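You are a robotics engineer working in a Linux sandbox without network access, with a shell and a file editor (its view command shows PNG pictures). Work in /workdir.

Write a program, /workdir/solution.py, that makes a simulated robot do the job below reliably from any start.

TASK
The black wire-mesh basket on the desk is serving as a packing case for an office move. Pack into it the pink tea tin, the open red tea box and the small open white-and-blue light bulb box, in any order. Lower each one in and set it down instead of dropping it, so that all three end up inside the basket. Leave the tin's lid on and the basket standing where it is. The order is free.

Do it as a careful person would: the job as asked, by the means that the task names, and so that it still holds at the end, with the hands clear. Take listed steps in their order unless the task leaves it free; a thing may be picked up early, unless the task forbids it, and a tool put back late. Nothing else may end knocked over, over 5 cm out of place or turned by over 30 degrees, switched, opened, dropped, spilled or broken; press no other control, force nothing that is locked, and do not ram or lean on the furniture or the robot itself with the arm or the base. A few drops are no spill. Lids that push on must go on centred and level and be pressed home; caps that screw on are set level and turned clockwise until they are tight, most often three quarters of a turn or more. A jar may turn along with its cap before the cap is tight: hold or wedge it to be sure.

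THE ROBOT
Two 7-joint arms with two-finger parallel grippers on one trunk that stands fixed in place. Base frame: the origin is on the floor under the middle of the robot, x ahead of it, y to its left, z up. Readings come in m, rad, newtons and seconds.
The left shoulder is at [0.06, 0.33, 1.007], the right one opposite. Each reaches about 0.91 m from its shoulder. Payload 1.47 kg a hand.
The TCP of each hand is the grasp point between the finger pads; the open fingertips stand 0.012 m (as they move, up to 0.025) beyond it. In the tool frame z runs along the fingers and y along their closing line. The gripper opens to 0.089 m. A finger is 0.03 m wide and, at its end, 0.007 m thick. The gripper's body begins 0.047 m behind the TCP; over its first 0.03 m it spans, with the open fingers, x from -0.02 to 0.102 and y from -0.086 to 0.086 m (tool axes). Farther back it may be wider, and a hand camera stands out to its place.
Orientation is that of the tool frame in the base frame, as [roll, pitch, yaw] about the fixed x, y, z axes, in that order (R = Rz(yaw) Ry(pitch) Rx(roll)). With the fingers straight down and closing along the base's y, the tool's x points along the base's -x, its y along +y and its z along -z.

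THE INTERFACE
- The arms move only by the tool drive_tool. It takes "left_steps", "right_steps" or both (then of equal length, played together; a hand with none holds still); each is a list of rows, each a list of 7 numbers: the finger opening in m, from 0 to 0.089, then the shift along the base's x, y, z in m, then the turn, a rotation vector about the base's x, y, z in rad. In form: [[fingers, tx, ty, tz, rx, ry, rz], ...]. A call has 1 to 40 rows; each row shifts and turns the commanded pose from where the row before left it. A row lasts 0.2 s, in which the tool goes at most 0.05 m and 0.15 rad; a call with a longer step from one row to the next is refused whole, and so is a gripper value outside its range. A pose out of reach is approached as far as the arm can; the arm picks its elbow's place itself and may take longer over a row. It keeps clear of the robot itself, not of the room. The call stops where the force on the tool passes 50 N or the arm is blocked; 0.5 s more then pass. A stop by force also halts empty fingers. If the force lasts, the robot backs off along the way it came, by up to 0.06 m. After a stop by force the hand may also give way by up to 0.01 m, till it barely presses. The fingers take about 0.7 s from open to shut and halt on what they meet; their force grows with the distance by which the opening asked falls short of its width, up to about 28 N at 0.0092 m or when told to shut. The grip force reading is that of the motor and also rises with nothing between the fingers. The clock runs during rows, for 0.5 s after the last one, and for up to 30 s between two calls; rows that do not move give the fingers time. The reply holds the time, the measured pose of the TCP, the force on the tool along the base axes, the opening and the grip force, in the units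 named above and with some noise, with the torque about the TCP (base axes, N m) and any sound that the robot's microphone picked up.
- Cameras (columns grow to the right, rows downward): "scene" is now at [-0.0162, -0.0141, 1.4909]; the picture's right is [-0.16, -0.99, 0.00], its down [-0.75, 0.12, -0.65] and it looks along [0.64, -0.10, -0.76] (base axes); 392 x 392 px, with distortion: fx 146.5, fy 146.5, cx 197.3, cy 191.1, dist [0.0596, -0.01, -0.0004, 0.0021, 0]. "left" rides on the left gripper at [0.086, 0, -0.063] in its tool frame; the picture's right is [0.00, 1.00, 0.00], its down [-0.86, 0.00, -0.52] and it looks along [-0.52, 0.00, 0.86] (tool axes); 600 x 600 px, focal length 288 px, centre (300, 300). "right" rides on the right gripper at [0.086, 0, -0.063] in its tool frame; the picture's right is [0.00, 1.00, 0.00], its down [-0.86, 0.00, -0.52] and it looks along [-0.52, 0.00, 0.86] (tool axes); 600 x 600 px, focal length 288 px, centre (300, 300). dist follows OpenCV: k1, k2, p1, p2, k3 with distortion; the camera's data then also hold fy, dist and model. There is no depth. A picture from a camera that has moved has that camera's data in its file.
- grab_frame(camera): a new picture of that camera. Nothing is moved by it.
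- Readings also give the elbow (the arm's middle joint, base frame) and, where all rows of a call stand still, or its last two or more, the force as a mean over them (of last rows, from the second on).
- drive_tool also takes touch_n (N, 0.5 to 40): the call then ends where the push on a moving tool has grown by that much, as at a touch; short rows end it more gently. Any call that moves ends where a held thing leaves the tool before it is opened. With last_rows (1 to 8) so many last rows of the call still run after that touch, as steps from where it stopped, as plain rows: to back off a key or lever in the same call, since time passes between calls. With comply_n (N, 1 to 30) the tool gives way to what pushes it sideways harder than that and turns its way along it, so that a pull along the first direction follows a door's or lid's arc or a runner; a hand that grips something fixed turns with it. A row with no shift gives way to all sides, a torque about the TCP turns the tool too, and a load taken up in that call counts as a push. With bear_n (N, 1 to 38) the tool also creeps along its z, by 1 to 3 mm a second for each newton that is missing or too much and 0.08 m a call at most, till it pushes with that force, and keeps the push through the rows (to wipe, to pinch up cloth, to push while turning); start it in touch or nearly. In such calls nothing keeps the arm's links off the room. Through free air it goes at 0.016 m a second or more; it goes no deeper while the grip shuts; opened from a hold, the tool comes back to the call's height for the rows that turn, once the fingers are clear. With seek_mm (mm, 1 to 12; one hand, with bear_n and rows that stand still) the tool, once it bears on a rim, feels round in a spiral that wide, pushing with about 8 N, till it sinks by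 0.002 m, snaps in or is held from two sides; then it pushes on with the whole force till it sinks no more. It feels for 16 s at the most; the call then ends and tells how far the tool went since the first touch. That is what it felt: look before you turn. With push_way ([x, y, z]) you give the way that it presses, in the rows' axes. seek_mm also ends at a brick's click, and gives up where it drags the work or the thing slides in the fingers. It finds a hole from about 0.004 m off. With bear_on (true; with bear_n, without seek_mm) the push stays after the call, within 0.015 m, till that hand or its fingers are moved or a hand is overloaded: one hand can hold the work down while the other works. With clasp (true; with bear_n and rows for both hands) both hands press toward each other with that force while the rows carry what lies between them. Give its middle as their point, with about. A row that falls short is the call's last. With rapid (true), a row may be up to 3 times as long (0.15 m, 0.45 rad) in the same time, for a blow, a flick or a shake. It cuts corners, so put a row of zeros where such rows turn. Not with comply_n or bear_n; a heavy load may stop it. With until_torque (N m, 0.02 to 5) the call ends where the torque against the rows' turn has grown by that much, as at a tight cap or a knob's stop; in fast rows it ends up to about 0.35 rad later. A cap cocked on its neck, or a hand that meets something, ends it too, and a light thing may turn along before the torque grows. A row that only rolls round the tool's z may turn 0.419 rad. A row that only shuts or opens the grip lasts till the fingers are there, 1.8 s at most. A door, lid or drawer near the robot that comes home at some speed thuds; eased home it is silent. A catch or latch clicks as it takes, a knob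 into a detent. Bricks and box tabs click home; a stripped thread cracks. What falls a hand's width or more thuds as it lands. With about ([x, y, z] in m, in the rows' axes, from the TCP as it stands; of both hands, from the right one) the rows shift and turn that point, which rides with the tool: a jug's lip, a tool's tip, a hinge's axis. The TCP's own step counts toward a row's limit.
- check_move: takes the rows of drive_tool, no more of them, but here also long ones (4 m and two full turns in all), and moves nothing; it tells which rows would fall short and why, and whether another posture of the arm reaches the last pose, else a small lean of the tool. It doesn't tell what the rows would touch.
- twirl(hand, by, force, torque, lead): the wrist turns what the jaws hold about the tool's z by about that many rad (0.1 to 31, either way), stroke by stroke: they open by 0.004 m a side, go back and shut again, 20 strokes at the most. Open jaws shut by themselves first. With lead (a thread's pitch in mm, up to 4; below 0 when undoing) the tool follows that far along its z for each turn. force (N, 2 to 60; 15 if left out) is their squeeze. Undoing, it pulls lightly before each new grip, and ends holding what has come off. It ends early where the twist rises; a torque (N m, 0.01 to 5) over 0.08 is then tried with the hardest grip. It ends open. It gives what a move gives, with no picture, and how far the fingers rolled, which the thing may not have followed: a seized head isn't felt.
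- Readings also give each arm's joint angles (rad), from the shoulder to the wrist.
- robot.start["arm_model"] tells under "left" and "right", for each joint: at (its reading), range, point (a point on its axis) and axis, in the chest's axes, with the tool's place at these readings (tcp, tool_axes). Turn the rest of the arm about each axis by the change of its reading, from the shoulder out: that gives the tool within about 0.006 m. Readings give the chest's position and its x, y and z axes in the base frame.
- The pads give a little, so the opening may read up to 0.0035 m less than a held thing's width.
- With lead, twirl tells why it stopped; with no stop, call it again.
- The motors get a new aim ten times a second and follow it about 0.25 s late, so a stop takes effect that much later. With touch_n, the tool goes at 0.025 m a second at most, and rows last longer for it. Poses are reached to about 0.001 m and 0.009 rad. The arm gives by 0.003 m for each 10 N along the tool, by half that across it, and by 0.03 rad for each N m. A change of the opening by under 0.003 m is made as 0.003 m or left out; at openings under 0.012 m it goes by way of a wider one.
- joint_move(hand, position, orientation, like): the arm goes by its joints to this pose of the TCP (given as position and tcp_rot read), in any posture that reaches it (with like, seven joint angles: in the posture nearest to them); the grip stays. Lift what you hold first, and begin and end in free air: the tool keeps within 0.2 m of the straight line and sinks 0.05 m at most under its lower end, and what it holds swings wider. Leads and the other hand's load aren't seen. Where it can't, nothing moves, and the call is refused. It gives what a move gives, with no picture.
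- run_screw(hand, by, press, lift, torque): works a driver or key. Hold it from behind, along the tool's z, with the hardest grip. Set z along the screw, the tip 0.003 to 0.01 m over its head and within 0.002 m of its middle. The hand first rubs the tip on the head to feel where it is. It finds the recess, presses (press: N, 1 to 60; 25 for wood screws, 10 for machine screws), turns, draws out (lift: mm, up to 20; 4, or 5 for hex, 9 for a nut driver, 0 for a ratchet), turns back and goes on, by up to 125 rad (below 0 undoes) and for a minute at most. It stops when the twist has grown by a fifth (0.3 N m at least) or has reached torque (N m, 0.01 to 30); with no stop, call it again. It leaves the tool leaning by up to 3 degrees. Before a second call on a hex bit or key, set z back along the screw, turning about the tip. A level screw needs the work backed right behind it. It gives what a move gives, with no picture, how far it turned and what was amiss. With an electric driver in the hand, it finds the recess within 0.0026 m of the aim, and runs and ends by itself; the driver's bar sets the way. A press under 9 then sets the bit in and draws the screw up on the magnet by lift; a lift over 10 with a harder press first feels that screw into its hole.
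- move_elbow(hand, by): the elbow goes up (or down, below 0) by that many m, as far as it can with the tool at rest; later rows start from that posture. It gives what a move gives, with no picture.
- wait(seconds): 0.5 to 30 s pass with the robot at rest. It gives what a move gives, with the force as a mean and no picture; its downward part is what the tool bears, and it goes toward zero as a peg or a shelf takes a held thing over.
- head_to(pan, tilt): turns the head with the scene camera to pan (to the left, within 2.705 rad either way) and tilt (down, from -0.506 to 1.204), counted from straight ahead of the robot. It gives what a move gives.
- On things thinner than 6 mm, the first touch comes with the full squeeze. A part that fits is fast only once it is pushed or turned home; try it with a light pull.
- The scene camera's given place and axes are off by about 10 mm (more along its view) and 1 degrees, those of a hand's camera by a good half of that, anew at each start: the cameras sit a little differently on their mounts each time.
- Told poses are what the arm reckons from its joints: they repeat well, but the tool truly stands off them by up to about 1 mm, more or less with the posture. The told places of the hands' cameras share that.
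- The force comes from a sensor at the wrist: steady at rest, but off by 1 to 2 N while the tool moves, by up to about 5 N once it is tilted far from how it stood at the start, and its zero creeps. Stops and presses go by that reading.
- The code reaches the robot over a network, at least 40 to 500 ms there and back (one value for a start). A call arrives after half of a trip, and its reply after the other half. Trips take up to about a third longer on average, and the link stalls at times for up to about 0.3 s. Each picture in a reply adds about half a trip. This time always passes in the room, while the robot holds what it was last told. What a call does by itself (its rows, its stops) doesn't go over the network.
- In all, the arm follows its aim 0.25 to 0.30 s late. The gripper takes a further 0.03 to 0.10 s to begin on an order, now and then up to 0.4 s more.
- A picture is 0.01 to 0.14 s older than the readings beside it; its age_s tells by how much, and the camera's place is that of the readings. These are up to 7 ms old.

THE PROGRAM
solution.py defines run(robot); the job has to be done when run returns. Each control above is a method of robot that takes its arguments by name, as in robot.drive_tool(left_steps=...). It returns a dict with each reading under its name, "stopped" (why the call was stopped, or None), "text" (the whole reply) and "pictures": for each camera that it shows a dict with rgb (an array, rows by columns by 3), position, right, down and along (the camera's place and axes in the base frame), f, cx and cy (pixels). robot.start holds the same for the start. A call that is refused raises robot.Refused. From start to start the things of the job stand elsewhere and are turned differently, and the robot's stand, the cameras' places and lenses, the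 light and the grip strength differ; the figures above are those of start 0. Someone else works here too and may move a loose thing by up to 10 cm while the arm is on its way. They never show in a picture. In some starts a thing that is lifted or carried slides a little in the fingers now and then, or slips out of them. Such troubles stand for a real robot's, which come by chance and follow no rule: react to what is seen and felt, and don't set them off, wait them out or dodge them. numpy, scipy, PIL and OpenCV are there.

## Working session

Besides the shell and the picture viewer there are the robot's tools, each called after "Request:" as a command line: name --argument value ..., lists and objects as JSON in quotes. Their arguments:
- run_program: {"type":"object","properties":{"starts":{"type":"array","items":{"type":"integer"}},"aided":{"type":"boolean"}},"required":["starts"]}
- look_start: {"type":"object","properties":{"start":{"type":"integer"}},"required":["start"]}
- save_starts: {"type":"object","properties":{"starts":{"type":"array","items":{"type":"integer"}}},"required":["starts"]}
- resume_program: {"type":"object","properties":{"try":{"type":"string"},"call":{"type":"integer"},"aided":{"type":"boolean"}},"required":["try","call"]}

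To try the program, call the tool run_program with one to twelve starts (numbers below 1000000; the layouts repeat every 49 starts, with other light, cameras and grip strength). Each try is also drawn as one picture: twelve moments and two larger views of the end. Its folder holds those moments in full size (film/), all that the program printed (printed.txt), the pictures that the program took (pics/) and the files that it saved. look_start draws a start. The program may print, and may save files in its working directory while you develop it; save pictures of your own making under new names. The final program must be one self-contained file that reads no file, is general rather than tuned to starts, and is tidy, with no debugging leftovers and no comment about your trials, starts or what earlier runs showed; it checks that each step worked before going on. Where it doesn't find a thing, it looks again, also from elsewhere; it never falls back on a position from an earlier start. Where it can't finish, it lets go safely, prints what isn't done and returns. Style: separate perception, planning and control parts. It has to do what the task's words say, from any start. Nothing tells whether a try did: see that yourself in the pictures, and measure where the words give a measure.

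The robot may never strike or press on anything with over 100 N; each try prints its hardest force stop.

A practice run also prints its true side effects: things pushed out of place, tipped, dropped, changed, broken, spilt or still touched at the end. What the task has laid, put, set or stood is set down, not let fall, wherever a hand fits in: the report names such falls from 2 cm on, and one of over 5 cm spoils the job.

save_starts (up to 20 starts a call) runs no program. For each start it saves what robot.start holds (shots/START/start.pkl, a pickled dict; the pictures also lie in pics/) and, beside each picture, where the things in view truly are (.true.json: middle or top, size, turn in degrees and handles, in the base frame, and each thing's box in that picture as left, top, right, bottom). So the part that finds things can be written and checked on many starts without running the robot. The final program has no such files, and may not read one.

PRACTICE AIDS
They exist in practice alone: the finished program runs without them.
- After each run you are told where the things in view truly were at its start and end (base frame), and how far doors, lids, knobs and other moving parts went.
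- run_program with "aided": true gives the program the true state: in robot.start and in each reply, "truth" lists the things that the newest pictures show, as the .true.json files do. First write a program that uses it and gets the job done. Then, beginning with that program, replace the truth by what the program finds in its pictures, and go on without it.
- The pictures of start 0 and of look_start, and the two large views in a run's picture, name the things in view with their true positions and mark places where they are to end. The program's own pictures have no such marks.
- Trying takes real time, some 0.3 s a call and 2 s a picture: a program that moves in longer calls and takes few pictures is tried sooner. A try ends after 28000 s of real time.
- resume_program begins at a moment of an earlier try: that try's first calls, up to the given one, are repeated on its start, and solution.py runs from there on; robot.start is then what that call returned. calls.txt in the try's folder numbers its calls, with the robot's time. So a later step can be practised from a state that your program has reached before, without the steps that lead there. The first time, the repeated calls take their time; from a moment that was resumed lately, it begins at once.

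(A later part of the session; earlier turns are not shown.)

Request:
run_program --starts '[502,503,504,505,506,507,508,509,510,511,512,513]' --aided true

```text
start 502: the program ran to its end; ended at 279 s after 108 calls; force stops 0; side effects: none; picture: runs/028_start502/film.png
truly, at the start (base frame, m): tea tin middle [0.682, -0.334, 0.806], turned -78.0 degrees; waste paper basket middle [0.561, -0.092, 0.895], turned 51.0 degrees; tea box middle [0.499, -0.433, 0.789], turned -55.0 degrees; light bulb box middle [0.624, 0.344, 0.809], turned 156.0 degrees
truly, at the end (base frame, m): tea tin middle [0.569, -0.089, 0.912], turned 96.0 degrees; waste paper basket middle [0.561, -0.092, 0.895], turned 51.0 degrees; tea box middle [0.568, -0.089, 0.99], turned -60.0 degrees; light bulb box middle [0.571, -0.088, 0.813], turned -60.0 degrees
truly, parts that move: camera card door turns from 0 (shut) to 110 (open) degrees: 0 at the start, 0 to 0 on the way, 0 at the end; shutter button slides from 0 (shut) to 2 (open) mm: -0 at the start, -0 to -0 on the way, -0 at the end; camera view key slides from 0 (shut) to 1 (open) mm: -0 at the start, -0 to -0 on the way, -0 at the end; camera thumb wheel turns from 0 (shut) to 360 (open) degrees: -0 at the start, -0 to -0 on the way, -0 at the end; touchpad slides from 0 (shut) to 1 (open) mm: -0 at the start, -0 to -0 on the way, -0 at the end; top pedestal drawer slides from 0 (shut) to 455 (open) mm: 0 at the start, 0 to 0 on the way, 0 at the end; main mouse button slides from 0 (shut) to 1 (open) mm: -0 at the start, -0 to -0 on the way, -0 at the end; space bar slides from 0 (shut) to 1 (open) mm: -0 at the start, -0 to -0 on the way, -0 at the end
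Looking again: the tea box is not where it was.

start 503: the program ran to its end; ended at 276 s after 106 calls; force stops 0; side effects: none; picture: runs/028_start503/film.png
truly, at the start (base frame, m): tea tin middle [0.479, -0.37, 0.806], turned 57.0 degrees; waste paper basket middle [0.572, -0.05, 0.895], turned 136.0 degrees; tea box middle [0.529, -0.584, 0.789], turned -147.0 degrees; light bulb box middle [0.53, 0.231, 0.809], turned 98.0 degrees
truly, at the end (base frame, m): tea tin middle [0.584, -0.046, 0.912], turned -149.0 degrees; waste paper basket middle [0.572, -0.05, 0.895], turned 136.0 degrees; tea box middle [0.586, -0.047, 0.99], turned -59.0 degrees; light bulb box middle [0.584, -0.042, 0.813], turned -60.0 degrees
truly, parts that move: control key slides from 0 (shut) to 1 (open) mm: -0 at the start, -0 to -0 on the way, -0 at the end; function key slides from 0 (shut) to 1 (open) mm: -0 at the start, -0 to -0 on the way, -0 at the end; touchpad slides from 0 (shut) to 1 (open) mm: -0 at the start, -0 to -0 on the way, -0 at the end; menu key slides from 0 (shut) to 1 (open) mm: -0 at the start, -0 to -0 on the way, -0 at the end; shift key slides from 0 (shut) to 1 (open) mm: -0 at the start, -0 to -0 on the way, -0 at the end; alt key slides from 0 (shut) to 1 (open) mm: -0 at the start, -0 to -0 on the way, -0 at the end; space bar slides from 0 (shut) to 1 (open) mm: -0 at the start, -0 to -0 on the way, -0 at the end; camera card door turns from 0 (shut) to 110 (open) degrees: 0 at the start, 0 to 0 on the way, 0 at the end
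Looking again: the light bulb box is not where it was.

start 504: the program ran to its end; ended at 225 s after 94 calls; force stops 0; side effects: none; picture: runs/028_start504/film.png
truly, at the start (base frame, m): tea tin middle [0.501, -0.418, 0.806], turned 69.0 degrees; waste paper basket middle [0.534, -0.21, 0.895], turned -92.0 degrees; tea box middle [0.49, -0.559, 0.789], turned 24.0 degrees; light bulb box middle [0.491, 0.004, 0.809], turned 4.0 degrees
truly, at the end (base frame, m): tea tin middle [0.532, -0.21, 0.989], turned -106.0 degrees; waste paper basket middle [0.534, -0.21, 0.895], turned -92.0 degrees; tea box middle [0.536, -0.208, 0.914], turned -91.0 degrees; light bulb box middle [0.536, -0.209, 0.813], turned -91.0 degrees; lid middle [0.582, -0.211, 0.99], turned -106.0 degrees
truly, parts that move: touchpad slides from 0 (shut) to 1 (open) mm: -0 at the start, -0 to -0 on the way, -0 at the end; main mouse button slides from 0 (shut) to 1 (open) mm: -0 at the start, -0 to -0 on the way, -0 at the end; scroll wheel turns from 0 (shut) to 360 (open) degrees: -0 at the start, -0 to -0 on the way, -0 at the end; menu mouse button slides from 0 (shut) to 1 (open) mm: -0 at the start, -0 to -0 on the way, -0 at the end; right arrow key slides from 0 (shut) to 1 (open) mm: -0 at the start, -0 to -0 on the way, -0 at the end

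start 505: the program ran to its end; ended at 302 s after 130 calls; force stops 0; side effects: none; picture: runs/028_start505/film.png
truly, at the start (base frame, m): tea tin middle [0.7, -0.458, 0.806], turned -159.0 degrees; waste paper basket middle [0.596, -0.137, 0.895], turned 23.0 degrees; tea box middle [0.526, -0.437, 0.789], turned 1.0 degrees; light bulb box middle [0.665, 0.216, 0.809], turned -152.0 degrees
truly, at the end (base frame, m): tea tin middle [0.597, -0.151, 0.912], turned -1.0 degrees; waste paper basket middle [0.596, -0.137, 0.895], turned 23.0 degrees; tea box middle [0.597, -0.153, 0.99], turned 88.0 degrees; light bulb box middle [0.599, -0.138, 0.813], turned 90.0 degrees
truly, parts that move: touchpad slides from 0 (shut) to 1 (open) mm: -0 at the start, -0 to -0 on the way, -0 at the end; space bar slides from 0 (shut) to 1 (open) mm: -0 at the start, -0 to -0 on the way, -0 at the end; main mouse button slides from 0 (shut) to 1 (open) mm: -0 at the start, -0 to -0 on the way, -0 at the end; scroll wheel turns from 0 (shut) to 360 (open) degrees: -0 at the start, -0 to -0 on the way, -0 at the end; menu mouse button slides from 0 (shut) to 1 (open) mm: -0 at the start, -0 to -0 on the way, -0 at the end; second control key slides from 0 (shut) to 1 (open) mm: -0 at the start, -0 to -0 on the way, -0 at the end; second alt key slides from 0 (shut) to 1 (open) mm: -0 at the start, -0 to -0 on the way, -0 at the end; second shift key slides from 0 (shut) to 1 (open) mm: -0 at the start, -0 to -0 on the way, -0 at the end
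Looking again: the tea box slipped out of the fingers.

start 506: the program ran to its end; ended at 322 s after 130 calls; force stops 0; side effects: none; picture: runs/028_start506/film.png
truly, at the start (base frame, m): tea tin middle [0.632, -0.155, 0.806], turned 92.0 degrees; waste paper basket middle [0.558, 0.254, 0.895], turned -86.0 degrees; tea box middle [0.524, -0.26, 0.789], turned -104.0 degrees; light bulb box middle [0.58, 0.52, 0.809], turned 28.0 degrees
truly, at the end (base frame, m): tea tin middle [0.559, 0.254, 0.912], turned -112.0 degrees; waste paper basket middle [0.558, 0.254, 0.895], turned -86.0 degrees; tea box middle [0.561, 0.253, 0.99], turned 90.0 degrees; light bulb box middle [0.559, 0.254, 0.813], turned 90.0 degrees; lid middle [0.56, 0.305, 0.912], turned -112.0 degrees
truly, parts that move: shutter button slides from 0 (shut) to 2 (open) mm: -0 at the start, -0 to -0 on the way, -0 at the end; camera view key slides from 0 (shut) to 1 (open) mm: -0 at the start, -0 to -0 on the way, -0 at the end; camera card door turns from 0 (shut) to 110 (open) degrees: 0 at the start, 0 to 0 on the way, 0 at the end; camera thumb wheel turns from 0 (shut) to 360 (open) degrees: -0 at the start, -0 to -0 on the way, -0 at the end; top pedestal drawer slides from 0 (shut) to 455 (open) mm: 0 at the start, 0 to 0 on the way, 0 at the end; camera power dial turns from 0 (shut) to 60 (open) degrees: 0 at the start, 0 to 0 on the way, 0 at the end; touchpad slides from 0 (shut) to 1 (open) mm: -0 at the start, -0 to -0 on the way, -0 at the end; control key slides from 0 (shut) to 1 (open) mm: -0 at the start, -0 to -0 on the way, -0 at the end
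Looking again: the light bulb box is not where it was.

start 507: the program ran to its end; ended at 319 s after 141 calls; force stops 0; side effects: none; picture: runs/028_start507/film.png
truly, at the start (base frame, m): tea tin middle [0.614, -0.326, 0.806], turned 7.0 degrees; waste paper basket middle [0.599, -0.092, 0.895], turned 100.0 degrees; tea box middle [0.652, -0.489, 0.789], turned -81.0 degrees; light bulb box middle [0.531, 0.235, 0.809], turned 74.0 degrees
truly, at the end (base frame, m): tea tin middle [0.605, -0.081, 0.909], turned -150.0 degrees; waste paper basket middle [0.599, -0.092, 0.895], turned 100.0 degrees; tea box middle [0.604, -0.077, 0.987], turned 119.0 degrees; light bulb box middle [0.607, -0.087, 0.813], turned -150.0 degrees
truly, parts that move: touchpad slides from 0 (shut) to 1 (open) mm: -0 at the start, -0 to -0 on the way, -0 at the end; space bar slides from 0 (shut) to 1 (open) mm: -0 at the start, -0 to -0 on the way, -0 at the end; main mouse button slides from 0 (shut) to 1 (open) mm: -0 at the start, -0 to -0 on the way, -0 at the end; scroll wheel turns from 0 (shut) to 360 (open) degrees: -0 at the start, -0 to -0 on the way, -0 at the end; menu mouse button slides from 0 (shut) to 1 (open) mm: -0 at the start, -0 to -0 on the way, -0 at the end; second control key slides from 0 (shut) to 1 (open) mm: -0 at the start, -0 to -0 on the way, -0 at the end; second alt key slides from 0 (shut) to 1 (open) mm: -0 at the start, -0 to -0 on the way, -0 at the end; full stop key slides from 0 (shut) to 1 (open) mm: -0 at the start, -0 to -0 on the way, -0 at the end
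Looking again: the tea tin slipped out of the fingers.
Looking again: the tea box is not where it was.
Looking again: the tea box slipped out of the fingers.

start 508: the program ran to its end; ended at 262 s after 96 calls; force stops 0; side effects: none; picture: runs/028_start508/film.png
truly, at the start (base frame, m): tea tin middle [0.675, -0.31, 0.806], turned -90.0 degrees; waste paper basket middle [0.546, -0.084, 0.895], turned 169.0 degrees; tea box middle [0.549, -0.35, 0.789], turned -176.0 degrees; light bulb box middle [0.449, 0.182, 0.809], turned 163.0 degrees
truly, at the end (base frame, m): tea tin middle [0.555, -0.082, 0.912], turned 97.0 degrees; waste paper basket middle [0.546, -0.084, 0.895], turned 169.0 degrees; tea box middle [0.555, -0.083, 0.99], turned -61.0 degrees; light bulb box middle [0.555, -0.082, 0.813], turned -60.0 degrees
truly, parts that move: touchpad slides from 0 (shut) to 1 (open) mm: -0 at the start, -0 to -0 on the way, -0 at the end; main mouse button slides from 0 (shut) to 1 (open) mm: -0 at the start, -0 to -0 on the way, -0 at the end; scroll wheel turns from 0 (shut) to 360 (open) degrees: -0 at the start, -0 to -0 on the way, -0 at the end; menu mouse button slides from 0 (shut) to 1 (open) mm: -0 at the start, -0 to -0 on the way, -0 at the end; space bar slides from 0 (shut) to 1 (open) mm: -0 at the start, -0 to -0 on the way, -0 at the end; monitor screen turns from 0 (shut) to 20 (open) degrees: -0.1 at the start, -0.1 to -0.1 on the way, -0.1 at the end; second shift key slides from 0 (shut) to 1 (open) mm: -0 at the start, -0 to -0 on the way, -0 at the end; enter key slides from 0 (shut) to 1 (open) mm: -0 at the start, -0 to -0 on the way, -0 at the end

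start 509: the program ran to its end; ended at 316 s after 131 calls; force stops 0; side effects: none; picture: runs/028_start509/film.png
truly, at the start (base frame, m): tea tin middle [0.649, -0.153, 0.806], turned -173.0 degrees; waste paper basket middle [0.565, 0.277, 0.895], turned -34.0 degrees; tea box middle [0.499, -0.218, 0.789], turned -119.0 degrees; light bulb box middle [0.469, 0.556, 0.809], turned 21.0 degrees
truly, at the end (base frame, m): tea tin middle [0.566, 0.278, 0.912], turned -151.0 degrees; waste paper basket middle [0.565, 0.277, 0.895], turned -34.0 degrees; tea box middle [0.566, 0.279, 0.99], turned 120.0 degrees; light bulb box middle [0.565, 0.279, 0.813], turned 120.0 degrees; lid middle [0.541, 0.322, 0.912], turned -151.0 degrees
truly, parts that move: camera card door turns from 0 (shut) to 110 (open) degrees: 0 at the start, 0 to 0 on the way, 0 at the end; camera thumb wheel turns from 0 (shut) to 360 (open) degrees: -0 at the start, -0 to -0 on the way, -0 at the end; top pedestal drawer slides from 0 (shut) to 455 (open) mm: 0 at the start, 0 to 0 on the way, 0 at the end; touchpad slides from 0 (shut) to 1 (open) mm: -0 at the start, -0 to -0 on the way, -0 at the end; control key slides from 0 (shut) to 1 (open) mm: -0 at the start, -0 to -0 on the way, -0 at the end; function key slides from 0 (shut) to 1 (open) mm: -0 at the start, -0 to -0 on the way, -0 at the end; menu key slides from 0 (shut) to 1 (open) mm: -0 at the start, -0 to -0 on the way, -0 at the end; alt key slides from 0 (shut) to 1 (open) mm: -0 at the start, -0 to -0 on the way, -0 at the end
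Looking again: the tea box is not where it was.
Looking again: the tea box slipped out of the fingers.

start 510: the program ran to its end; ended at 221 s after 94 calls; force stops 0; side effects: none; picture: runs/028_start510/film.png
truly, at the start (base frame, m): tea tin middle [0.567, -0.231, 0.806], turned -143.0 degrees; waste paper basket middle [0.632, 0.052, 0.895], turned -22.0 degrees; tea box middle [0.516, -0.358, 0.789], turned 171.0 degrees; light bulb box middle [0.606, 0.37, 0.809], turned -128.0 degrees; lid middle [0.567, -0.231, 0.857], turned -143.0 degrees
truly, at the end (base frame, m): tea tin middle [0.631, 0.051, 0.912], turned -180.0 degrees; waste paper basket middle [0.632, 0.052, 0.895], turned -22.0 degrees; tea box middle [0.628, 0.049, 0.987], turned -179.0 degrees; light bulb box middle [0.633, 0.05, 0.813], turned -90.0 degrees
truly, parts that move: camera card door turns from 0 (shut) to 110 (open) degrees: 0 at the start, 0 to 0 on the way, 0 at the end; shutter button slides from 0 (shut) to 2 (open) mm: -0 at the start, -0 to -0 on the way, -0 at the end; camera view key slides from 0 (shut) to 1 (open) mm: -0 at the start, -0 to -0 on the way, -0 at the end; camera thumb wheel turns from 0 (shut) to 360 (open) degrees: -0 at the start, -0 to -0 on the way, -0 at the end; touchpad slides from 0 (shut) to 1 (open) mm: -0 at the start, -0 to -0 on the way, -0 at the end; space bar slides from 0 (shut) to 1 (open) mm: -0 at the start, -0 to -0 on the way, -0 at the end; second alt key slides from 0 (shut) to 1 (open) mm: -0 at the start, -0 to -0 on the way, -0 at the end; alt key slides from 0 (shut) to 1 (open) mm: -0 at the start, -0 to -0 on the way, -0 at the end

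start 511: the program ran to its end; ended at 260 s after 113 calls; force stops 0; side effects: none; picture: runs/028_start511/film.png
truly, at the start (base frame, m): tea tin middle [0.671, -0.327, 0.806], turned 87.0 degrees; waste paper basket middle [0.635, -0.094, 0.895], turned 101.0 degrees; tea box middle [0.587, -0.454, 0.789], turned 166.0 degrees; light bulb box middle [0.564, 0.201, 0.809], turned 101.0 degrees
truly, at the end (base frame, m): tea tin middle [0.634, -0.098, 0.989], turned -74.0 degrees; waste paper basket middle [0.635, -0.094, 0.895], turned 101.0 degrees; tea box middle [0.636, -0.097, 0.914], turned -90.0 degrees; light bulb box middle [0.636, -0.096, 0.813], turned 90.0 degrees
truly, parts that move: touchpad slides from 0 (shut) to 1 (open) mm: -0 at the start, -0 to -0 on the way, -0 at the end; right arrow key slides from 0 (shut) to 1 (open) mm: -0 at the start, -0 to -0 on the way, -0 at the end; down arrow key slides from 0 (shut) to 1 (open) mm: -0 at the start, -0 to -0 on the way, -0 at the end; left arrow key slides from 0 (shut) to 1 (open) mm: -0 at the start, -0 to -0 on the way, -0 at the end; end key slides from 0 (shut) to 1 (open) mm: -0 at the start, -0 to -0 on the way, -0 at the end; up arrow key slides from 0 (shut) to 1 (open) mm: -0 at the start, -0 to -0 on the way, -0 at the end; second control key slides from 0 (shut) to 1 (open) mm: -0 at the start, -0 to -0 on the way, -0 at the end; home key slides from 0 (shut) to 1 (open) mm: -0 at the start, -0 to -0 on the way, -0 at the end

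start 512: the program ran to its end; ended at 339 s after 150 calls; force stops 0; side effects: none; picture: runs/028_start512/film.png
truly, at the start (base frame, m): tea tin middle [0.614, -0.124, 0.806], turned -108.0 degrees; waste paper basket middle [0.589, 0.12, 0.895], turned 108.0 degrees; tea box middle [0.453, -0.184, 0.789], turned 135.0 degrees; light bulb box middle [0.407, 0.353, 0.809], turned -62.0 degrees
truly, at the end (base frame, m): tea tin middle [0.584, 0.121, 0.912], turned -172.0 degrees; waste paper basket middle [0.589, 0.12, 0.895], turned 108.0 degrees; tea box middle [0.583, 0.123, 0.99], turned 178.0 degrees; light bulb box middle [0.592, 0.122, 0.813], turned 0.0 degrees
truly, parts that move: camera card door turns from 0 (shut) to 110 (open) degrees: 0 at the start, 0 to 0 on the way, 0 at the end; shutter button slides from 0 (shut) to 2 (open) mm: -0 at the start, -0 to -0 on the way, -0 at the end; camera view key slides from 0 (shut) to 1 (open) mm: -0 at the start, -0 to -0 on the way, -0 at the end; camera thumb wheel turns from 0 (shut) to 360 (open) degrees: -0 at the start, -0 to -0 on the way, -0 at the end; touchpad slides from 0 (shut) to 1 (open) mm: -0 at the start, -0 to -0 on the way, -0 at the end; control key slides from 0 (shut) to 1 (open) mm: -0 at the start, -0 to -0 on the way, -0 at the end; function key slides from 0 (shut) to 1 (open) mm: -0 at the start, -0 to -0 on the way, -0 at the end; menu key slides from 0 (shut) to 1 (open) mm: -0 at the start, -0 to -0 on the way, -0 at the end
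Looking again: the tea box slipped out of the fingers.
Looking again: the tea box slipped out of the fingers.
Looking again: the tea box slipped out of the fingers.

start 513: the program ran to its end; ended at 370 s after 149 calls; force stops 0; side effects: none; picture: runs/028_start513/film.png
truly, at the start (base frame, m): tea tin middle [0.691, -0.125, 0.806], turned -104.0 degrees; waste paper basket middle [0.625, 0.173, 0.895], turned -90.0 degrees; tea box middle [0.673, -0.312, 0.789], turned 156.0 degrees; light bulb box middle [0.555, 0.363, 0.809], turned -72.0 degrees
truly, at the end (base frame, m): tea tin middle [0.625, 0.174, 0.909], turned 178.0 degrees; waste paper basket middle [0.625, 0.173, 0.895], turned -90.0 degrees; tea box middle [0.625, 0.175, 0.987], turned 88.0 degrees; light bulb box middle [0.624, 0.174, 0.813], turned 179.0 degrees
truly, parts that move: camera card door turns from 0 (shut) to 110 (open) degrees: 0 at the start, 0 to 0 on the way, 0 at the end; camera thumb wheel turns from 0 (shut) to 360 (open) degrees: -0 at the start, -0 to -0 on the way, -0 at the end; camera erase key slides from 0 (shut) to 1 (open) mm: -0 at the start, -0 to -0 on the way, -0 at the end; shutter button slides from 0 (shut) to 2 (open) mm: -0 at the start, -0 to -0 on the way, -0 at the end; camera view key slides from 0 (shut) to 1 (open) mm: -0 at the start, -0 to -0 on the way, -0 at the end; touchpad slides from 0 (shut) to 1 (open) mm: -0 at the start, -0 to -0 on the way, -0 at the end; space bar slides from 0 (shut) to 1 (open) mm: -0 at the start, -0 to -0 on the way, -0 at the end; main mouse button slides from 0 (shut) to 1 (open) mm: -0 at the start, -0 to -0 on the way, -0 at the end
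Looking again: the light bulb box is not where it was.
```

Request:
run_program --starts '[514,515,516,517,518,519,520,521,522,523,524,525]' --aided true

```text
start 514: the program ran to its end; ended at 235 s after 94 calls; force stops 0; side effects: none; picture: runs/029_start514/film.png
truly, at the start (base frame, m): tea tin middle [0.571, -0.47, 0.806], turned -4.0 degrees; waste paper basket middle [0.552, 0.002, 0.895], turned -82.0 degrees; tea box middle [0.608, -0.309, 0.789], turned 67.0 degrees; light bulb box middle [0.519, 0.414, 0.809], turned 115.0 degrees
truly, at the end (base frame, m): tea tin middle [0.552, 0.002, 0.909], turned -180.0 degrees; waste paper basket middle [0.552, 0.002, 0.895], turned -82.0 degrees; tea box middle [0.555, 0.003, 0.985], turned 1.0 degrees; light bulb box middle [0.553, 0.002, 0.813], turned -179.0 degrees
truly, parts that move: camera card door turns from 0 (shut) to 110 (open) degrees: 0 at the start, 0 to 0 on the way, 0 at the end; shutter button slides from 0 (shut) to 2 (open) mm: -0 at the start, -0 to -0 on the way, -0 at the end; camera thumb wheel turns from 0 (shut) to 360 (open) degrees: -0 at the start, -0 to -0 on the way, -0 at the end; touchpad slides from 0 (shut) to 1 (open) mm: -0 at the start, -0 to -0 on the way, -0 at the end; left arrow key slides from 0 (shut) to 1 (open) mm: -0 at the start, -0 to -0 on the way, -0 at the end; down arrow key slides from 0 (shut) to 1 (open) mm: -0 at the start, -0 to -0 on the way, -0 at the end; right arrow key slides from 0 (shut) to 1 (open) mm: -0 at the start, -0 to -0 on the way, -0 at the end; second control key slides from 0 (shut) to 1 (open) mm: -0 at the start, -0 to -0 on the way, -0 at the end

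start 515: the program ran to its end; ended at 348 s after 144 calls; force stops 0; side effects: none; picture: runs/029_start515/film.png
truly, at the start (base frame, m): tea tin middle [0.635, -0.215, 0.806], turned 49.0 degrees; waste paper basket middle [0.576, 0.096, 0.895], turned -117.0 degrees; tea box middle [0.511, -0.404, 0.789], turned 71.0 degrees; light bulb box middle [0.592, 0.4, 0.809], turned 111.0 degrees
truly, at the end (base frame, m): tea tin middle [0.575, 0.098, 0.909], turned 1.0 degrees; waste paper basket middle [0.576, 0.096, 0.895], turned -117.0 degrees; tea box middle [0.575, 0.099, 0.985], turned 1.0 degrees; light bulb box middle [0.575, 0.099, 0.813], turned -180.0 degrees
truly, parts that move: shutter button slides from 0 (shut) to 2 (open) mm: -0 at the start, -0 to -0 on the way, -0 at the end; camera card door turns from 0 (shut) to 110 (open) degrees: 0 at the start, 0 to 0 on the way, 0 at the end; camera view key slides from 0 (shut) to 1 (open) mm: -0 at the start, -0 to -0 on the way, -0 at the end; camera thumb wheel turns from 0 (shut) to 360 (open) degrees: -0 at the start, -0 to -0 on the way, -0 at the end; touchpad slides from 0 (shut) to 1 (open) mm: -0 at the start, -0 to -0 on the way, -0 at the end; top pedestal drawer slides from 0 (shut) to 455 (open) mm: 0 at the start, 0 to 0 on the way, 0 at the end; alt key slides from 0 (shut) to 1 (open) mm: -0 at the start, -0 to -0 on the way, -0 at the end; space bar slides from 0 (shut) to 1 (open) mm: -0 at the start, -0 to -0 on the way, -0 at the end
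Looking again: the tea tin slipped out of the fingers.
Looking again: the tea box slipped out of the fingers.
Looking again: the tea box slipped out of the fingers.

start 516: the program ran to its end; ended at 243 s after 94 calls; force stops 0; side effects: none; picture: runs/029_start516/film.png
truly, at the start (base frame, m): tea tin middle [0.643, -0.524, 0.806], turned -50.0 degrees; waste paper basket middle [0.633, -0.16, 0.895], turned 3.0 degrees; tea box middle [0.501, -0.488, 0.789], turned 59.0 degrees; light bulb box middle [0.514, 0.026, 0.809], turned -77.0 degrees
truly, at the end (base frame, m): tea tin middle [0.634, -0.163, 0.909], turned 178.0 degrees; waste paper basket middle [0.633, -0.16, 0.895], turned 3.0 degrees; tea box middle [0.634, -0.158, 0.987], turned 90.0 degrees; light bulb box middle [0.633, -0.163, 0.813], turned 179.0 degrees
truly, parts that move: touchpad slides from 0 (shut) to 1 (open) mm: -0 at the start, -0 to -0 on the way, -0 at the end; main mouse button slides from 0 (shut) to 1 (open) mm: -0 at the start, -0 to -0 on the way, -0 at the end; scroll wheel turns from 0 (shut) to 360 (open) degrees: -0 at the start, -0 to -0 on the way, -0 at the end; menu mouse button slides from 0 (shut) to 1 (open) mm: -0 at the start, -0 to -0 on the way, -0 at the end; second control key slides from 0 (shut) to 1 (open) mm: -0 at the start, -0 to -0 on the way, -0 at the end; second shift key slides from 0 (shut) to 1 (open) mm: -0 at the start, -0 to -0 on the way, -0 at the end; second alt key slides from 0 (shut) to 1 (open) mm: -0 at the start, -0 to -0 on the way, -0 at the end; slash key slides from 0 (shut) to 1 (open) mm: -0 at the start, -0 to -0 on the way, -0 at the end

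start 517: the program ran to its end; ended at 539 s after 203 calls; force stops 0; side effects: none; picture: runs/029_start517/film.png
truly, at the start (base frame, m): tea tin middle [0.621, -0.329, 0.806], turned -70.0 degrees; waste paper basket middle [0.665, 0.108, 0.895], turned 88.0 degrees; tea box middle [0.606, -0.19, 0.789], turned -73.0 degrees; light bulb box middle [0.463, 0.284, 0.809], turned -25.0 degrees
truly, at the end (base frame, m): tea tin middle [0.664, 0.108, 0.989], turned -100.0 degrees; waste paper basket middle [0.665, 0.108, 0.895], turned 88.0 degrees; tea box middle [0.666, 0.108, 0.914], turned -90.0 degrees; light bulb box middle [0.665, 0.109, 0.813], turned -180.0 degrees
truly, parts that move: touchpad slides from 0 (shut) to 1 (open) mm: -0 at the start, -0 to -0 on the way, -0 at the end; menu key slides from 0 (shut) to 1 (open) mm: -0 at the start, -0 to -0 on the way, -0 at the end; function key slides from 0 (shut) to 1 (open) mm: -0 at the start, -0 to -0 on the way, -0 at the end; space bar slides from 0 (shut) to 1 (open) mm: -0 at the start, -0 to -0 on the way, -0 at the end; control key slides from 0 (shut) to 1 (open) mm: -0 at the start, -0 to -0 on the way, -0 at the end; letter c key slides from 0 (shut) to 1 (open) mm: -0 at the start, -0 to -0 on the way, -0 at the end; letter x key slides from 0 (shut) to 1 (open) mm: -0 at the start, -0 to -0 on the way, -0 at the end; letter v key slides from 0 (shut) to 1 (open) mm: -0 at the start, -0 to -0 on the way, -0 at the end
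Looking again: the tea tin slipped out of the fingers.
Looking again: the tea tin slipped out of the fingers.

start 518: the program ran to its end; ended at 275 s after 106 calls; force stops 0; side effects: none; picture: runs/029_start518/film.png
truly, at the start (base frame, m): tea tin middle [0.635, -0.424, 0.806], turned 153.0 degrees; waste paper basket middle [0.567, 0.018, 0.895], turned 93.0 degrees; tea box middle [0.467, -0.359, 0.789], turned 56.0 degrees; light bulb box middle [0.456, 0.3, 0.809], turned 116.0 degrees
truly, at the end (base frame, m): tea tin middle [0.569, 0.018, 0.909], turned 179.0 degrees; waste paper basket middle [0.567, 0.018, 0.895], turned 93.0 degrees; tea box middle [0.571, 0.019, 0.987], turned 90.0 degrees; light bulb box middle [0.568, 0.016, 0.813], turned 179.0 degrees
truly, parts that move: touchpad slides from 0 (shut) to 1 (open) mm: -0 at the start, -0 to -0 on the way, -0 at the end; left arrow key slides from 0 (shut) to 1 (open) mm: -0 at the start, -0 to -0 on the way, -0 at the end; down arrow key slides from 0 (shut) to 1 (open) mm: -0 at the start, -0 to -0 on the way, -0 at the end; right arrow key slides from 0 (shut) to 1 (open) mm: -0 at the start, -0 to -0 on the way, -0 at the end; second control key slides from 0 (shut) to 1 (open) mm: -0 at the start, -0 to -0 on the way, -0 at the end; second alt key slides from 0 (shut) to 1 (open) mm: -0 at the start, -0 to -0 on the way, -0 at the end; home key slides from 0 (shut) to 1 (open) mm: -0 at the start, -0 to -0 on the way, -0 at the end; up arrow key slides from 0 (shut) to 1 (open) mm: -0 at the start, -0 to -0 on the way, -0 at the end
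Looking again: the tea box is not where it was.

start 519: the program ran to its end; ended at 219 s after 94 calls; force stops 0; side effects: none; picture: runs/029_start519/film.png
truly, at the start (base frame, m): tea tin middle [0.568, -0.528, 0.806], turned -131.0 degrees; waste paper basket middle [0.617, -0.09, 0.895], turned -84.0 degrees; tea box middle [0.475, -0.364, 0.789], turned -169.0 degrees; light bulb box middle [0.517, 0.245, 0.809], turned 149.0 degrees
truly, at the end (base frame, m): tea tin middle [0.614, -0.096, 0.909], turned 151.0 degrees; waste paper basket middle [0.617, -0.09, 0.895], turned -84.0 degrees; tea box middle [0.616, -0.094, 0.987], turned -120.0 degrees; light bulb box middle [0.616, -0.094, 0.813], turned -30.0 degrees
truly, parts that move: touchpad slides from 0 (shut) to 1 (open) mm: -0 at the start, -0 to -0 on the way, -0 at the end; main mouse button slides from 0 (shut) to 1 (open) mm: -0 at the start, -0 to -0 on the way, -0 at the end; scroll wheel turns from 0 (shut) to 360 (open) degrees: -0 at the start, -0 to -0 on the way, -0 at the end; menu mouse button slides from 0 (shut) to 1 (open) mm: -0 at the start, -0 to -0 on the way, -0 at the end; right arrow key slides from 0 (shut) to 1 (open) mm: -0 at the start, -0 to -0 on the way, -0 at the end; down arrow key slides from 0 (shut) to 1 (open) mm: -0 at the start, -0 to -0 on the way, -0 at the end; left arrow key slides from 0 (shut) to 1 (open) mm: -0 at the start, -0 to -0 on the way, -0 at the end; end key slides from 0 (shut) to 1 (open) mm: -0 at the start, -0 to -0 on the way, -0 at the end

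start 520: the program ran to its end; ended at 330 s after 137 calls; force stops 0; side effects: none; picture: runs/029_start520/film.png
truly, at the start (base frame, m): tea tin middle [0.682, -0.384, 0.806], turned -49.0 degrees; waste paper basket middle [0.667, 0.128, 0.895], turned -99.0 degrees; tea box middle [0.509, -0.353, 0.789], turned 10.0 degrees; light bulb box middle [0.612, 0.341, 0.809], turned -61.0 degrees
truly, at the end (base frame, m): tea tin middle [0.667, 0.13, 0.909], turned 180.0 degrees; waste paper basket middle [0.667, 0.128, 0.895], turned -99.0 degrees; tea box middle [0.667, 0.129, 0.987], turned -90.0 degrees; light bulb box middle [0.666, 0.129, 0.813], turned 180.0 degrees
truly, parts that move: camera card door turns from 0 (shut) to 110 (open) degrees: 0 at the start, 0 to 0 on the way, 0 at the end; shutter button slides from 0 (shut) to 2 (open) mm: -0 at the start, -0 to -0 on the way, -0 at the end; camera view key slides from 0 (shut) to 1 (open) mm: -0 at the start, -0 to -0 on the way, -0 at the end; camera thumb wheel turns from 0 (shut) to 360 (open) degrees: -0 at the start, -0 to -0 on the way, -0 at the end; alt key slides from 0 (shut) to 1 (open) mm: -0 at the start, -0 to -0 on the way, -0 at the end; touchpad slides from 0 (shut) to 1 (open) mm: -0 at the start, -0 to -0 on the way, -0 at the end; letter c key slides from 0 (shut) to 1 (open) mm: -0 at the start, -0 to -0 on the way, -0 at the end; function key slides from 0 (shut) to 1 (open) mm: -0 at the start, -0 to -0 on the way, -0 at the end

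start 521: the program ran to its end; ended at 694 s after 312 calls; force stops 0; side effects: none; picture: runs/029_start521/film.png
truly, at the start (base frame, m): tea tin middle [0.564, -0.279, 0.806], turned -105.0 degrees; waste paper basket middle [0.517, 0.047, 0.895], turned -166.0 degrees; tea box middle [0.429, -0.211, 0.789], turned -1.0 degrees; light bulb box middle [0.435, 0.466, 0.809], turned 5.0 degrees; lid middle [0.564, -0.279, 0.857], turned -105.0 degrees
truly, at the end (base frame, m): tea tin middle [0.52, 0.048, 0.912], turned 65.0 degrees; waste paper basket middle [0.517, 0.047, 0.895], turned -166.0 degrees; tea box middle [0.52, 0.048, 0.99], turned 88.0 degrees; light bulb box middle [0.518, 0.047, 0.813], turned 90.0 degrees
truly, parts that move: camera card door turns from 0 (shut) to 110 (open) degrees: 0 at the start, 0 to 0 on the way, 0 at the end; shutter button slides from 0 (shut) to 2 (open) mm: -0 at the start, -0 to -0 on the way, -0 at the end; camera thumb wheel turns from 0 (shut) to 360 (open) degrees: -0 at the start, -0 to -0 on the way, -0 at the end; camera erase key slides from 0 (shut) to 1 (open) mm: -0 at the start, -0 to -0 on the way, -0 at the end; top pedestal drawer slides from 0 (shut) to 455 (open) mm: 0 at the start, 0 to 0 on the way, 0 at the end; touchpad slides from 0 (shut) to 1 (open) mm: -0 at the start, -0 to -0 on the way, -0 at the end; space bar slides from 0 (shut) to 1 (open) mm: -0 at the start, -0 to -0 on the way, -0 at the end; second alt key slides from 0 (shut) to 1 (open) mm: -0 at the start, -0 to -0 on the way, -0 at the end
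Looking again: the tea tin slipped out of the fingers.
Looking again: the hand met something on its way round the tea tin.
Looking again: the hand met something on its way round the tea tin.
Looking again: the hand met something on its way round the tea tin.
Looking again: the hand met something on its way round the tea tin.
Looking again: the hand met something on its way round the tea tin.
Looking again: the hand met something on its way round the tea tin.
Looking again: the hand met something on its way round the tea tin.
Looking again: the hand met something on its way round the tea tin.
Looking again: the hand met something on its way round the tea tin.
Looking again: the hand met something on its way round the tea tin.
Looking again: the hand met something on its way round the tea tin.
Looking again: the hand met something on its way round the tea tin.
Looking again: the hand met something on its way round the tea tin.
Looking again: the hand met something on its way round the tea tin.
Looking again: the tea tin slipped out of the fingers.
Looking again: the tea box is not where it was.

start 522: the program ran to its end; ended at 220 s after 94 calls; force stops 0; side effects: none; picture: runs/029_start522/film.png
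truly, at the start (base frame, m): tea tin middle [0.588, -0.142, 0.806], turned 106.0 degrees; waste paper basket middle [0.504, 0.169, 0.895], turned -13.0 degrees; tea box middle [0.426, -0.025, 0.789], turned 2.0 degrees; light bulb box middle [0.636, 0.521, 0.809], turned -130.0 degrees
truly, at the end (base frame, m): tea tin middle [0.504, 0.167, 0.909], turned -30.0 degrees; waste paper basket middle [0.504, 0.169, 0.895], turned -13.0 degrees; tea box middle [0.506, 0.166, 0.987], turned 1.0 degrees; light bulb box middle [0.505, 0.166, 0.813], turned -89.0 degrees
truly, parts that move: camera card door turns from 0 (shut) to 110 (open) degrees: 0 at the start, 0 to 0 on the way, 0 at the end; camera thumb wheel turns from 0 (shut) to 360 (open) degrees: -0 at the start, -0 to -0 on the way, -0 at the end; top pedestal drawer slides from 0 (shut) to 455 (open) mm: 0 at the start, 0 to 0 on the way, 0 at the end; touchpad slides from 0 (shut) to 1 (open) mm: -0 at the start, -0 to -0 on the way, -0 at the end; alt key slides from 0 (shut) to 1 (open) mm: -0 at the start, -0 to -0 on the way, -0 at the end; menu key slides from 0 (shut) to 1 (open) mm: -0 at the start, -0 to -0 on the way, -0 at the end; function key slides from 0 (shut) to 1 (open) mm: -0 at the start, -0 to -0 on the way, -0 at the end; control key slides from 0 (shut) to 1 (open) mm: -0 at the start, -0 to -0 on the way, -0 at the end

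start 523: the program ran to its end; ended at 244 s after 94 calls; force stops 0; side effects: none; picture: runs/029_start523/film.png
truly, at the start (base frame, m): tea tin middle [0.587, -0.337, 0.806], turned -145.0 degrees; waste paper basket middle [0.605, 0.05, 0.895], turned -81.0 degrees; tea box middle [0.428, -0.333, 0.789], turned 123.0 degrees; light bulb box middle [0.573, 0.435, 0.809], turned -82.0 degrees
truly, at the end (base frame, m): tea tin middle [0.605, 0.049, 0.909], turned 0.0 degrees; waste paper basket middle [0.605, 0.05, 0.895], turned -81.0 degrees; tea box middle [0.606, 0.048, 0.987], turned -89.0 degrees; light bulb box middle [0.607, 0.05, 0.813], turned 1.0 degrees
truly, parts that move: shutter button slides from 0 (shut) to 2 (open) mm: -0 at the start, -0 to -0 on the way, -0 at the end; camera card door turns from 0 (shut) to 110 (open) degrees: 0 at the start, 0 to 0 on the way, 0 at the end; camera view key slides from 0 (shut) to 1 (open) mm: -0 at the start, -0 to -0 on the way, -0 at the end; camera thumb wheel turns from 0 (shut) to 360 (open) degrees: -0 at the start, -0 to -0 on the way, -0 at the end; top pedestal drawer slides from 0 (shut) to 455 (open) mm: 0 at the start, 0 to 0 on the way, 0 at the end; touchpad slides from 0 (shut) to 1 (open) mm: -0 at the start, -0 to -0 on the way, -0 at the end; space bar slides from 0 (shut) to 1 (open) mm: -0 at the start, -0 to -0 on the way, -0 at the end; alt key slides from 0 (shut) to 1 (open) mm: -0 at the start, -0 to -0 on the way, -0 at the end

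start 524: the program ran to its end; ended at 212 s after 93 calls; force stops 0; side effects: none; picture: runs/029_start524/film.png
truly, at the start (base frame, m): tea tin middle [0.584, 0.023, 0.806], turned 17.0 degrees; waste paper basket middle [0.582, 0.353, 0.895], turned -98.0 degrees; tea box middle [0.5, -0.191, 0.789], turned 129.0 degrees; light bulb box middle [0.583, 0.581, 0.809], turned -141.0 degrees
truly, at the end (base frame, m): waste paper basket middle [0.582, 0.353, 0.895], turned -98.0 degrees; tea box middle [0.579, 0.352, 0.99], turned -152.0 degrees; light bulb box middle [0.584, 0.352, 0.813], turned 30.0 degrees; lid middle [0.536, 0.327, 0.912], turned 32.0 degrees
truly, parts that move: shutter button slides from 0 (shut) to 2 (open) mm: -0 at the start, -0 to -0 on the way, -0 at the end; camera card door turns from 0 (shut) to 110 (open) degrees: 0 at the start, 0 to 0 on the way, 0 at the end; camera thumb wheel turns from 0 (shut) to 360 (open) degrees: -0 at the start, -0 to -0 on the way, -0 at the end; camera power dial turns from 0 (shut) to 60 (open) degrees: 0 at the start, 0 to 0 on the way, 0 at the end; top pedestal drawer slides from 0 (shut) to 455 (open) mm: 0 at the start, 0 to 0 on the way, 0 at the end; touchpad slides from 0 (shut) to 1 (open) mm: -0 at the start, -0 to -0 on the way, -0 at the end; tab key slides from 0 (shut) to 1 (open) mm: -0 at the start, -0 to -0 on the way, -0 at the end; second control key slides from 0 (shut) to 1 (open) mm: -0 at the start, -0 to -0 on the way, -0 at the end

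start 525: the program ran to its end; ended at 267 s after 113 calls; force stops 0; side effects: none; picture: runs/029_start525/film.png
truly, at the start (base frame, m): tea tin middle [0.535, -0.547, 0.806], turned -166.0 degrees; waste paper basket middle [0.506, -0.052, 0.895], turned -80.0 degrees; tea box middle [0.427, -0.335, 0.789], turned -143.0 degrees; light bulb box middle [0.591, 0.155, 0.809], turned -12.0 degrees
truly, at the end (base frame, m): tea tin middle [0.518, -0.048, 0.912], turned 30.0 degrees; waste paper basket middle [0.506, -0.052, 0.895], turned -80.0 degrees; tea box middle [0.52, -0.049, 0.99], turned -60.0 degrees; light bulb box middle [0.516, -0.048, 0.813], turned 120.0 degrees
truly, parts that move: touchpad slides from 0 (shut) to 1 (open) mm: -0 at the start, -0 to -0 on the way, -0 at the end; control key slides from 0 (shut) to 1 (open) mm: -0 at the start, -0 to -0 on the way, -0 at the end; function key slides from 0 (shut) to 1 (open) mm: -0 at the start, -0 to -0 on the way, -0 at the end; space bar slides from 0 (shut) to 1 (open) mm: -0 at the start, -0 to -0 on the way, -0 at the end; second alt key slides from 0 (shut) to 1 (open) mm: -0 at the start, -0 to -0 on the way, -0 at the end; second control key slides from 0 (shut) to 1 (open) mm: -0 at the start, -0 to -0 on the way, -0 at the end; left arrow key slides from 0 (shut) to 1 (open) mm: -0 at the start, -0 to -0 on the way, -0 at the end; home key slides from 0 (shut) to 1 (open) mm: -0 at the start, -0 to -0 on the way, -0 at the end
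Looking again: the tea box slipped out of the fingers.
```

```bash
cd /workdir && grep -v "cand\|locate\|glimpses" runs/028_start505/dev.txt | cut -c1-210 | grep -n "tea tin" | tail -8; grep -c UNWIND runs/02[89]_*/dev.txt | grep -v ":0"; grep -h "short\|reach" runs/02[789]_*/dev.txt | cut -c1-160 | head
```

```text
22: 181.2 #73 refit [tea tin,0.03] -> True Box(0.684,-0.563,-99,h0.082,b0.750) err[-0. -2.] tilt88 z0.789
23: 181.2 #73 tip [right@[ 0.679 -0.599  1.19 ] gap0.0887,tea tin,right[ 0.697 -0.449  0.857 -1.2    0.44 ] d0.0090 a-0.012 cost1.8,-0.524] -> None 
24: 181.2 #73 next_move [] -> [tea tin,pack tw0.00 c0.6 right[ 0.684 -0.563  0.8   -1.724  0.   ] d0.0320 a0.000 cost0.3] 
25: 185.5 #76 refit [tea tin] -> True Box(0.684,-0.564,-99,h0.082,b0.750) err[-0. -3.] tilt88 z0.789
26: 189.9 #78 refit [tea tin] -> True Box(0.684,-0.566,-98,h0.082,b0.750) err[-0. -5.] tilt88 z0.789
27: 195.8 #81 close_on [right@[ 0.684 -0.566  0.8  ] gap0.0736,tea tin,right[ 0.684 -0.566  0.8   -1.717  0.   ] d0.0320 a0.000 cost0.3,0.0] -> None 
29: 219.1 #87 lower [right@[ 0.598 -0.14   0.928] gap0.0736,tea tin,right[ 0.598 -0.141  0.923  1.551  0.   ] d0.0320 a0.000 cost0.2,True] -> right[ 0.598 -0.14   0.928  1.551  0.   ] d0.0271 a0.000 cost0.2 
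30: 225.8 #93 refit [tea tin,0.03] -> True Box(0.598,-0.149,88,h0.082,b0.873) err[1. 2.] tilt90 z0.912
runs/028_start502/dev.txt:1
runs/028_start506/dev.txt:1
runs/028_start507/dev.txt:1
runs/028_start508/dev.txt:1
runs/028_start509/dev.txt:1
runs/028_start513/dev.txt:1
runs/029_start520/dev.txt:1
runs/029_start525/dev.txt:1
```

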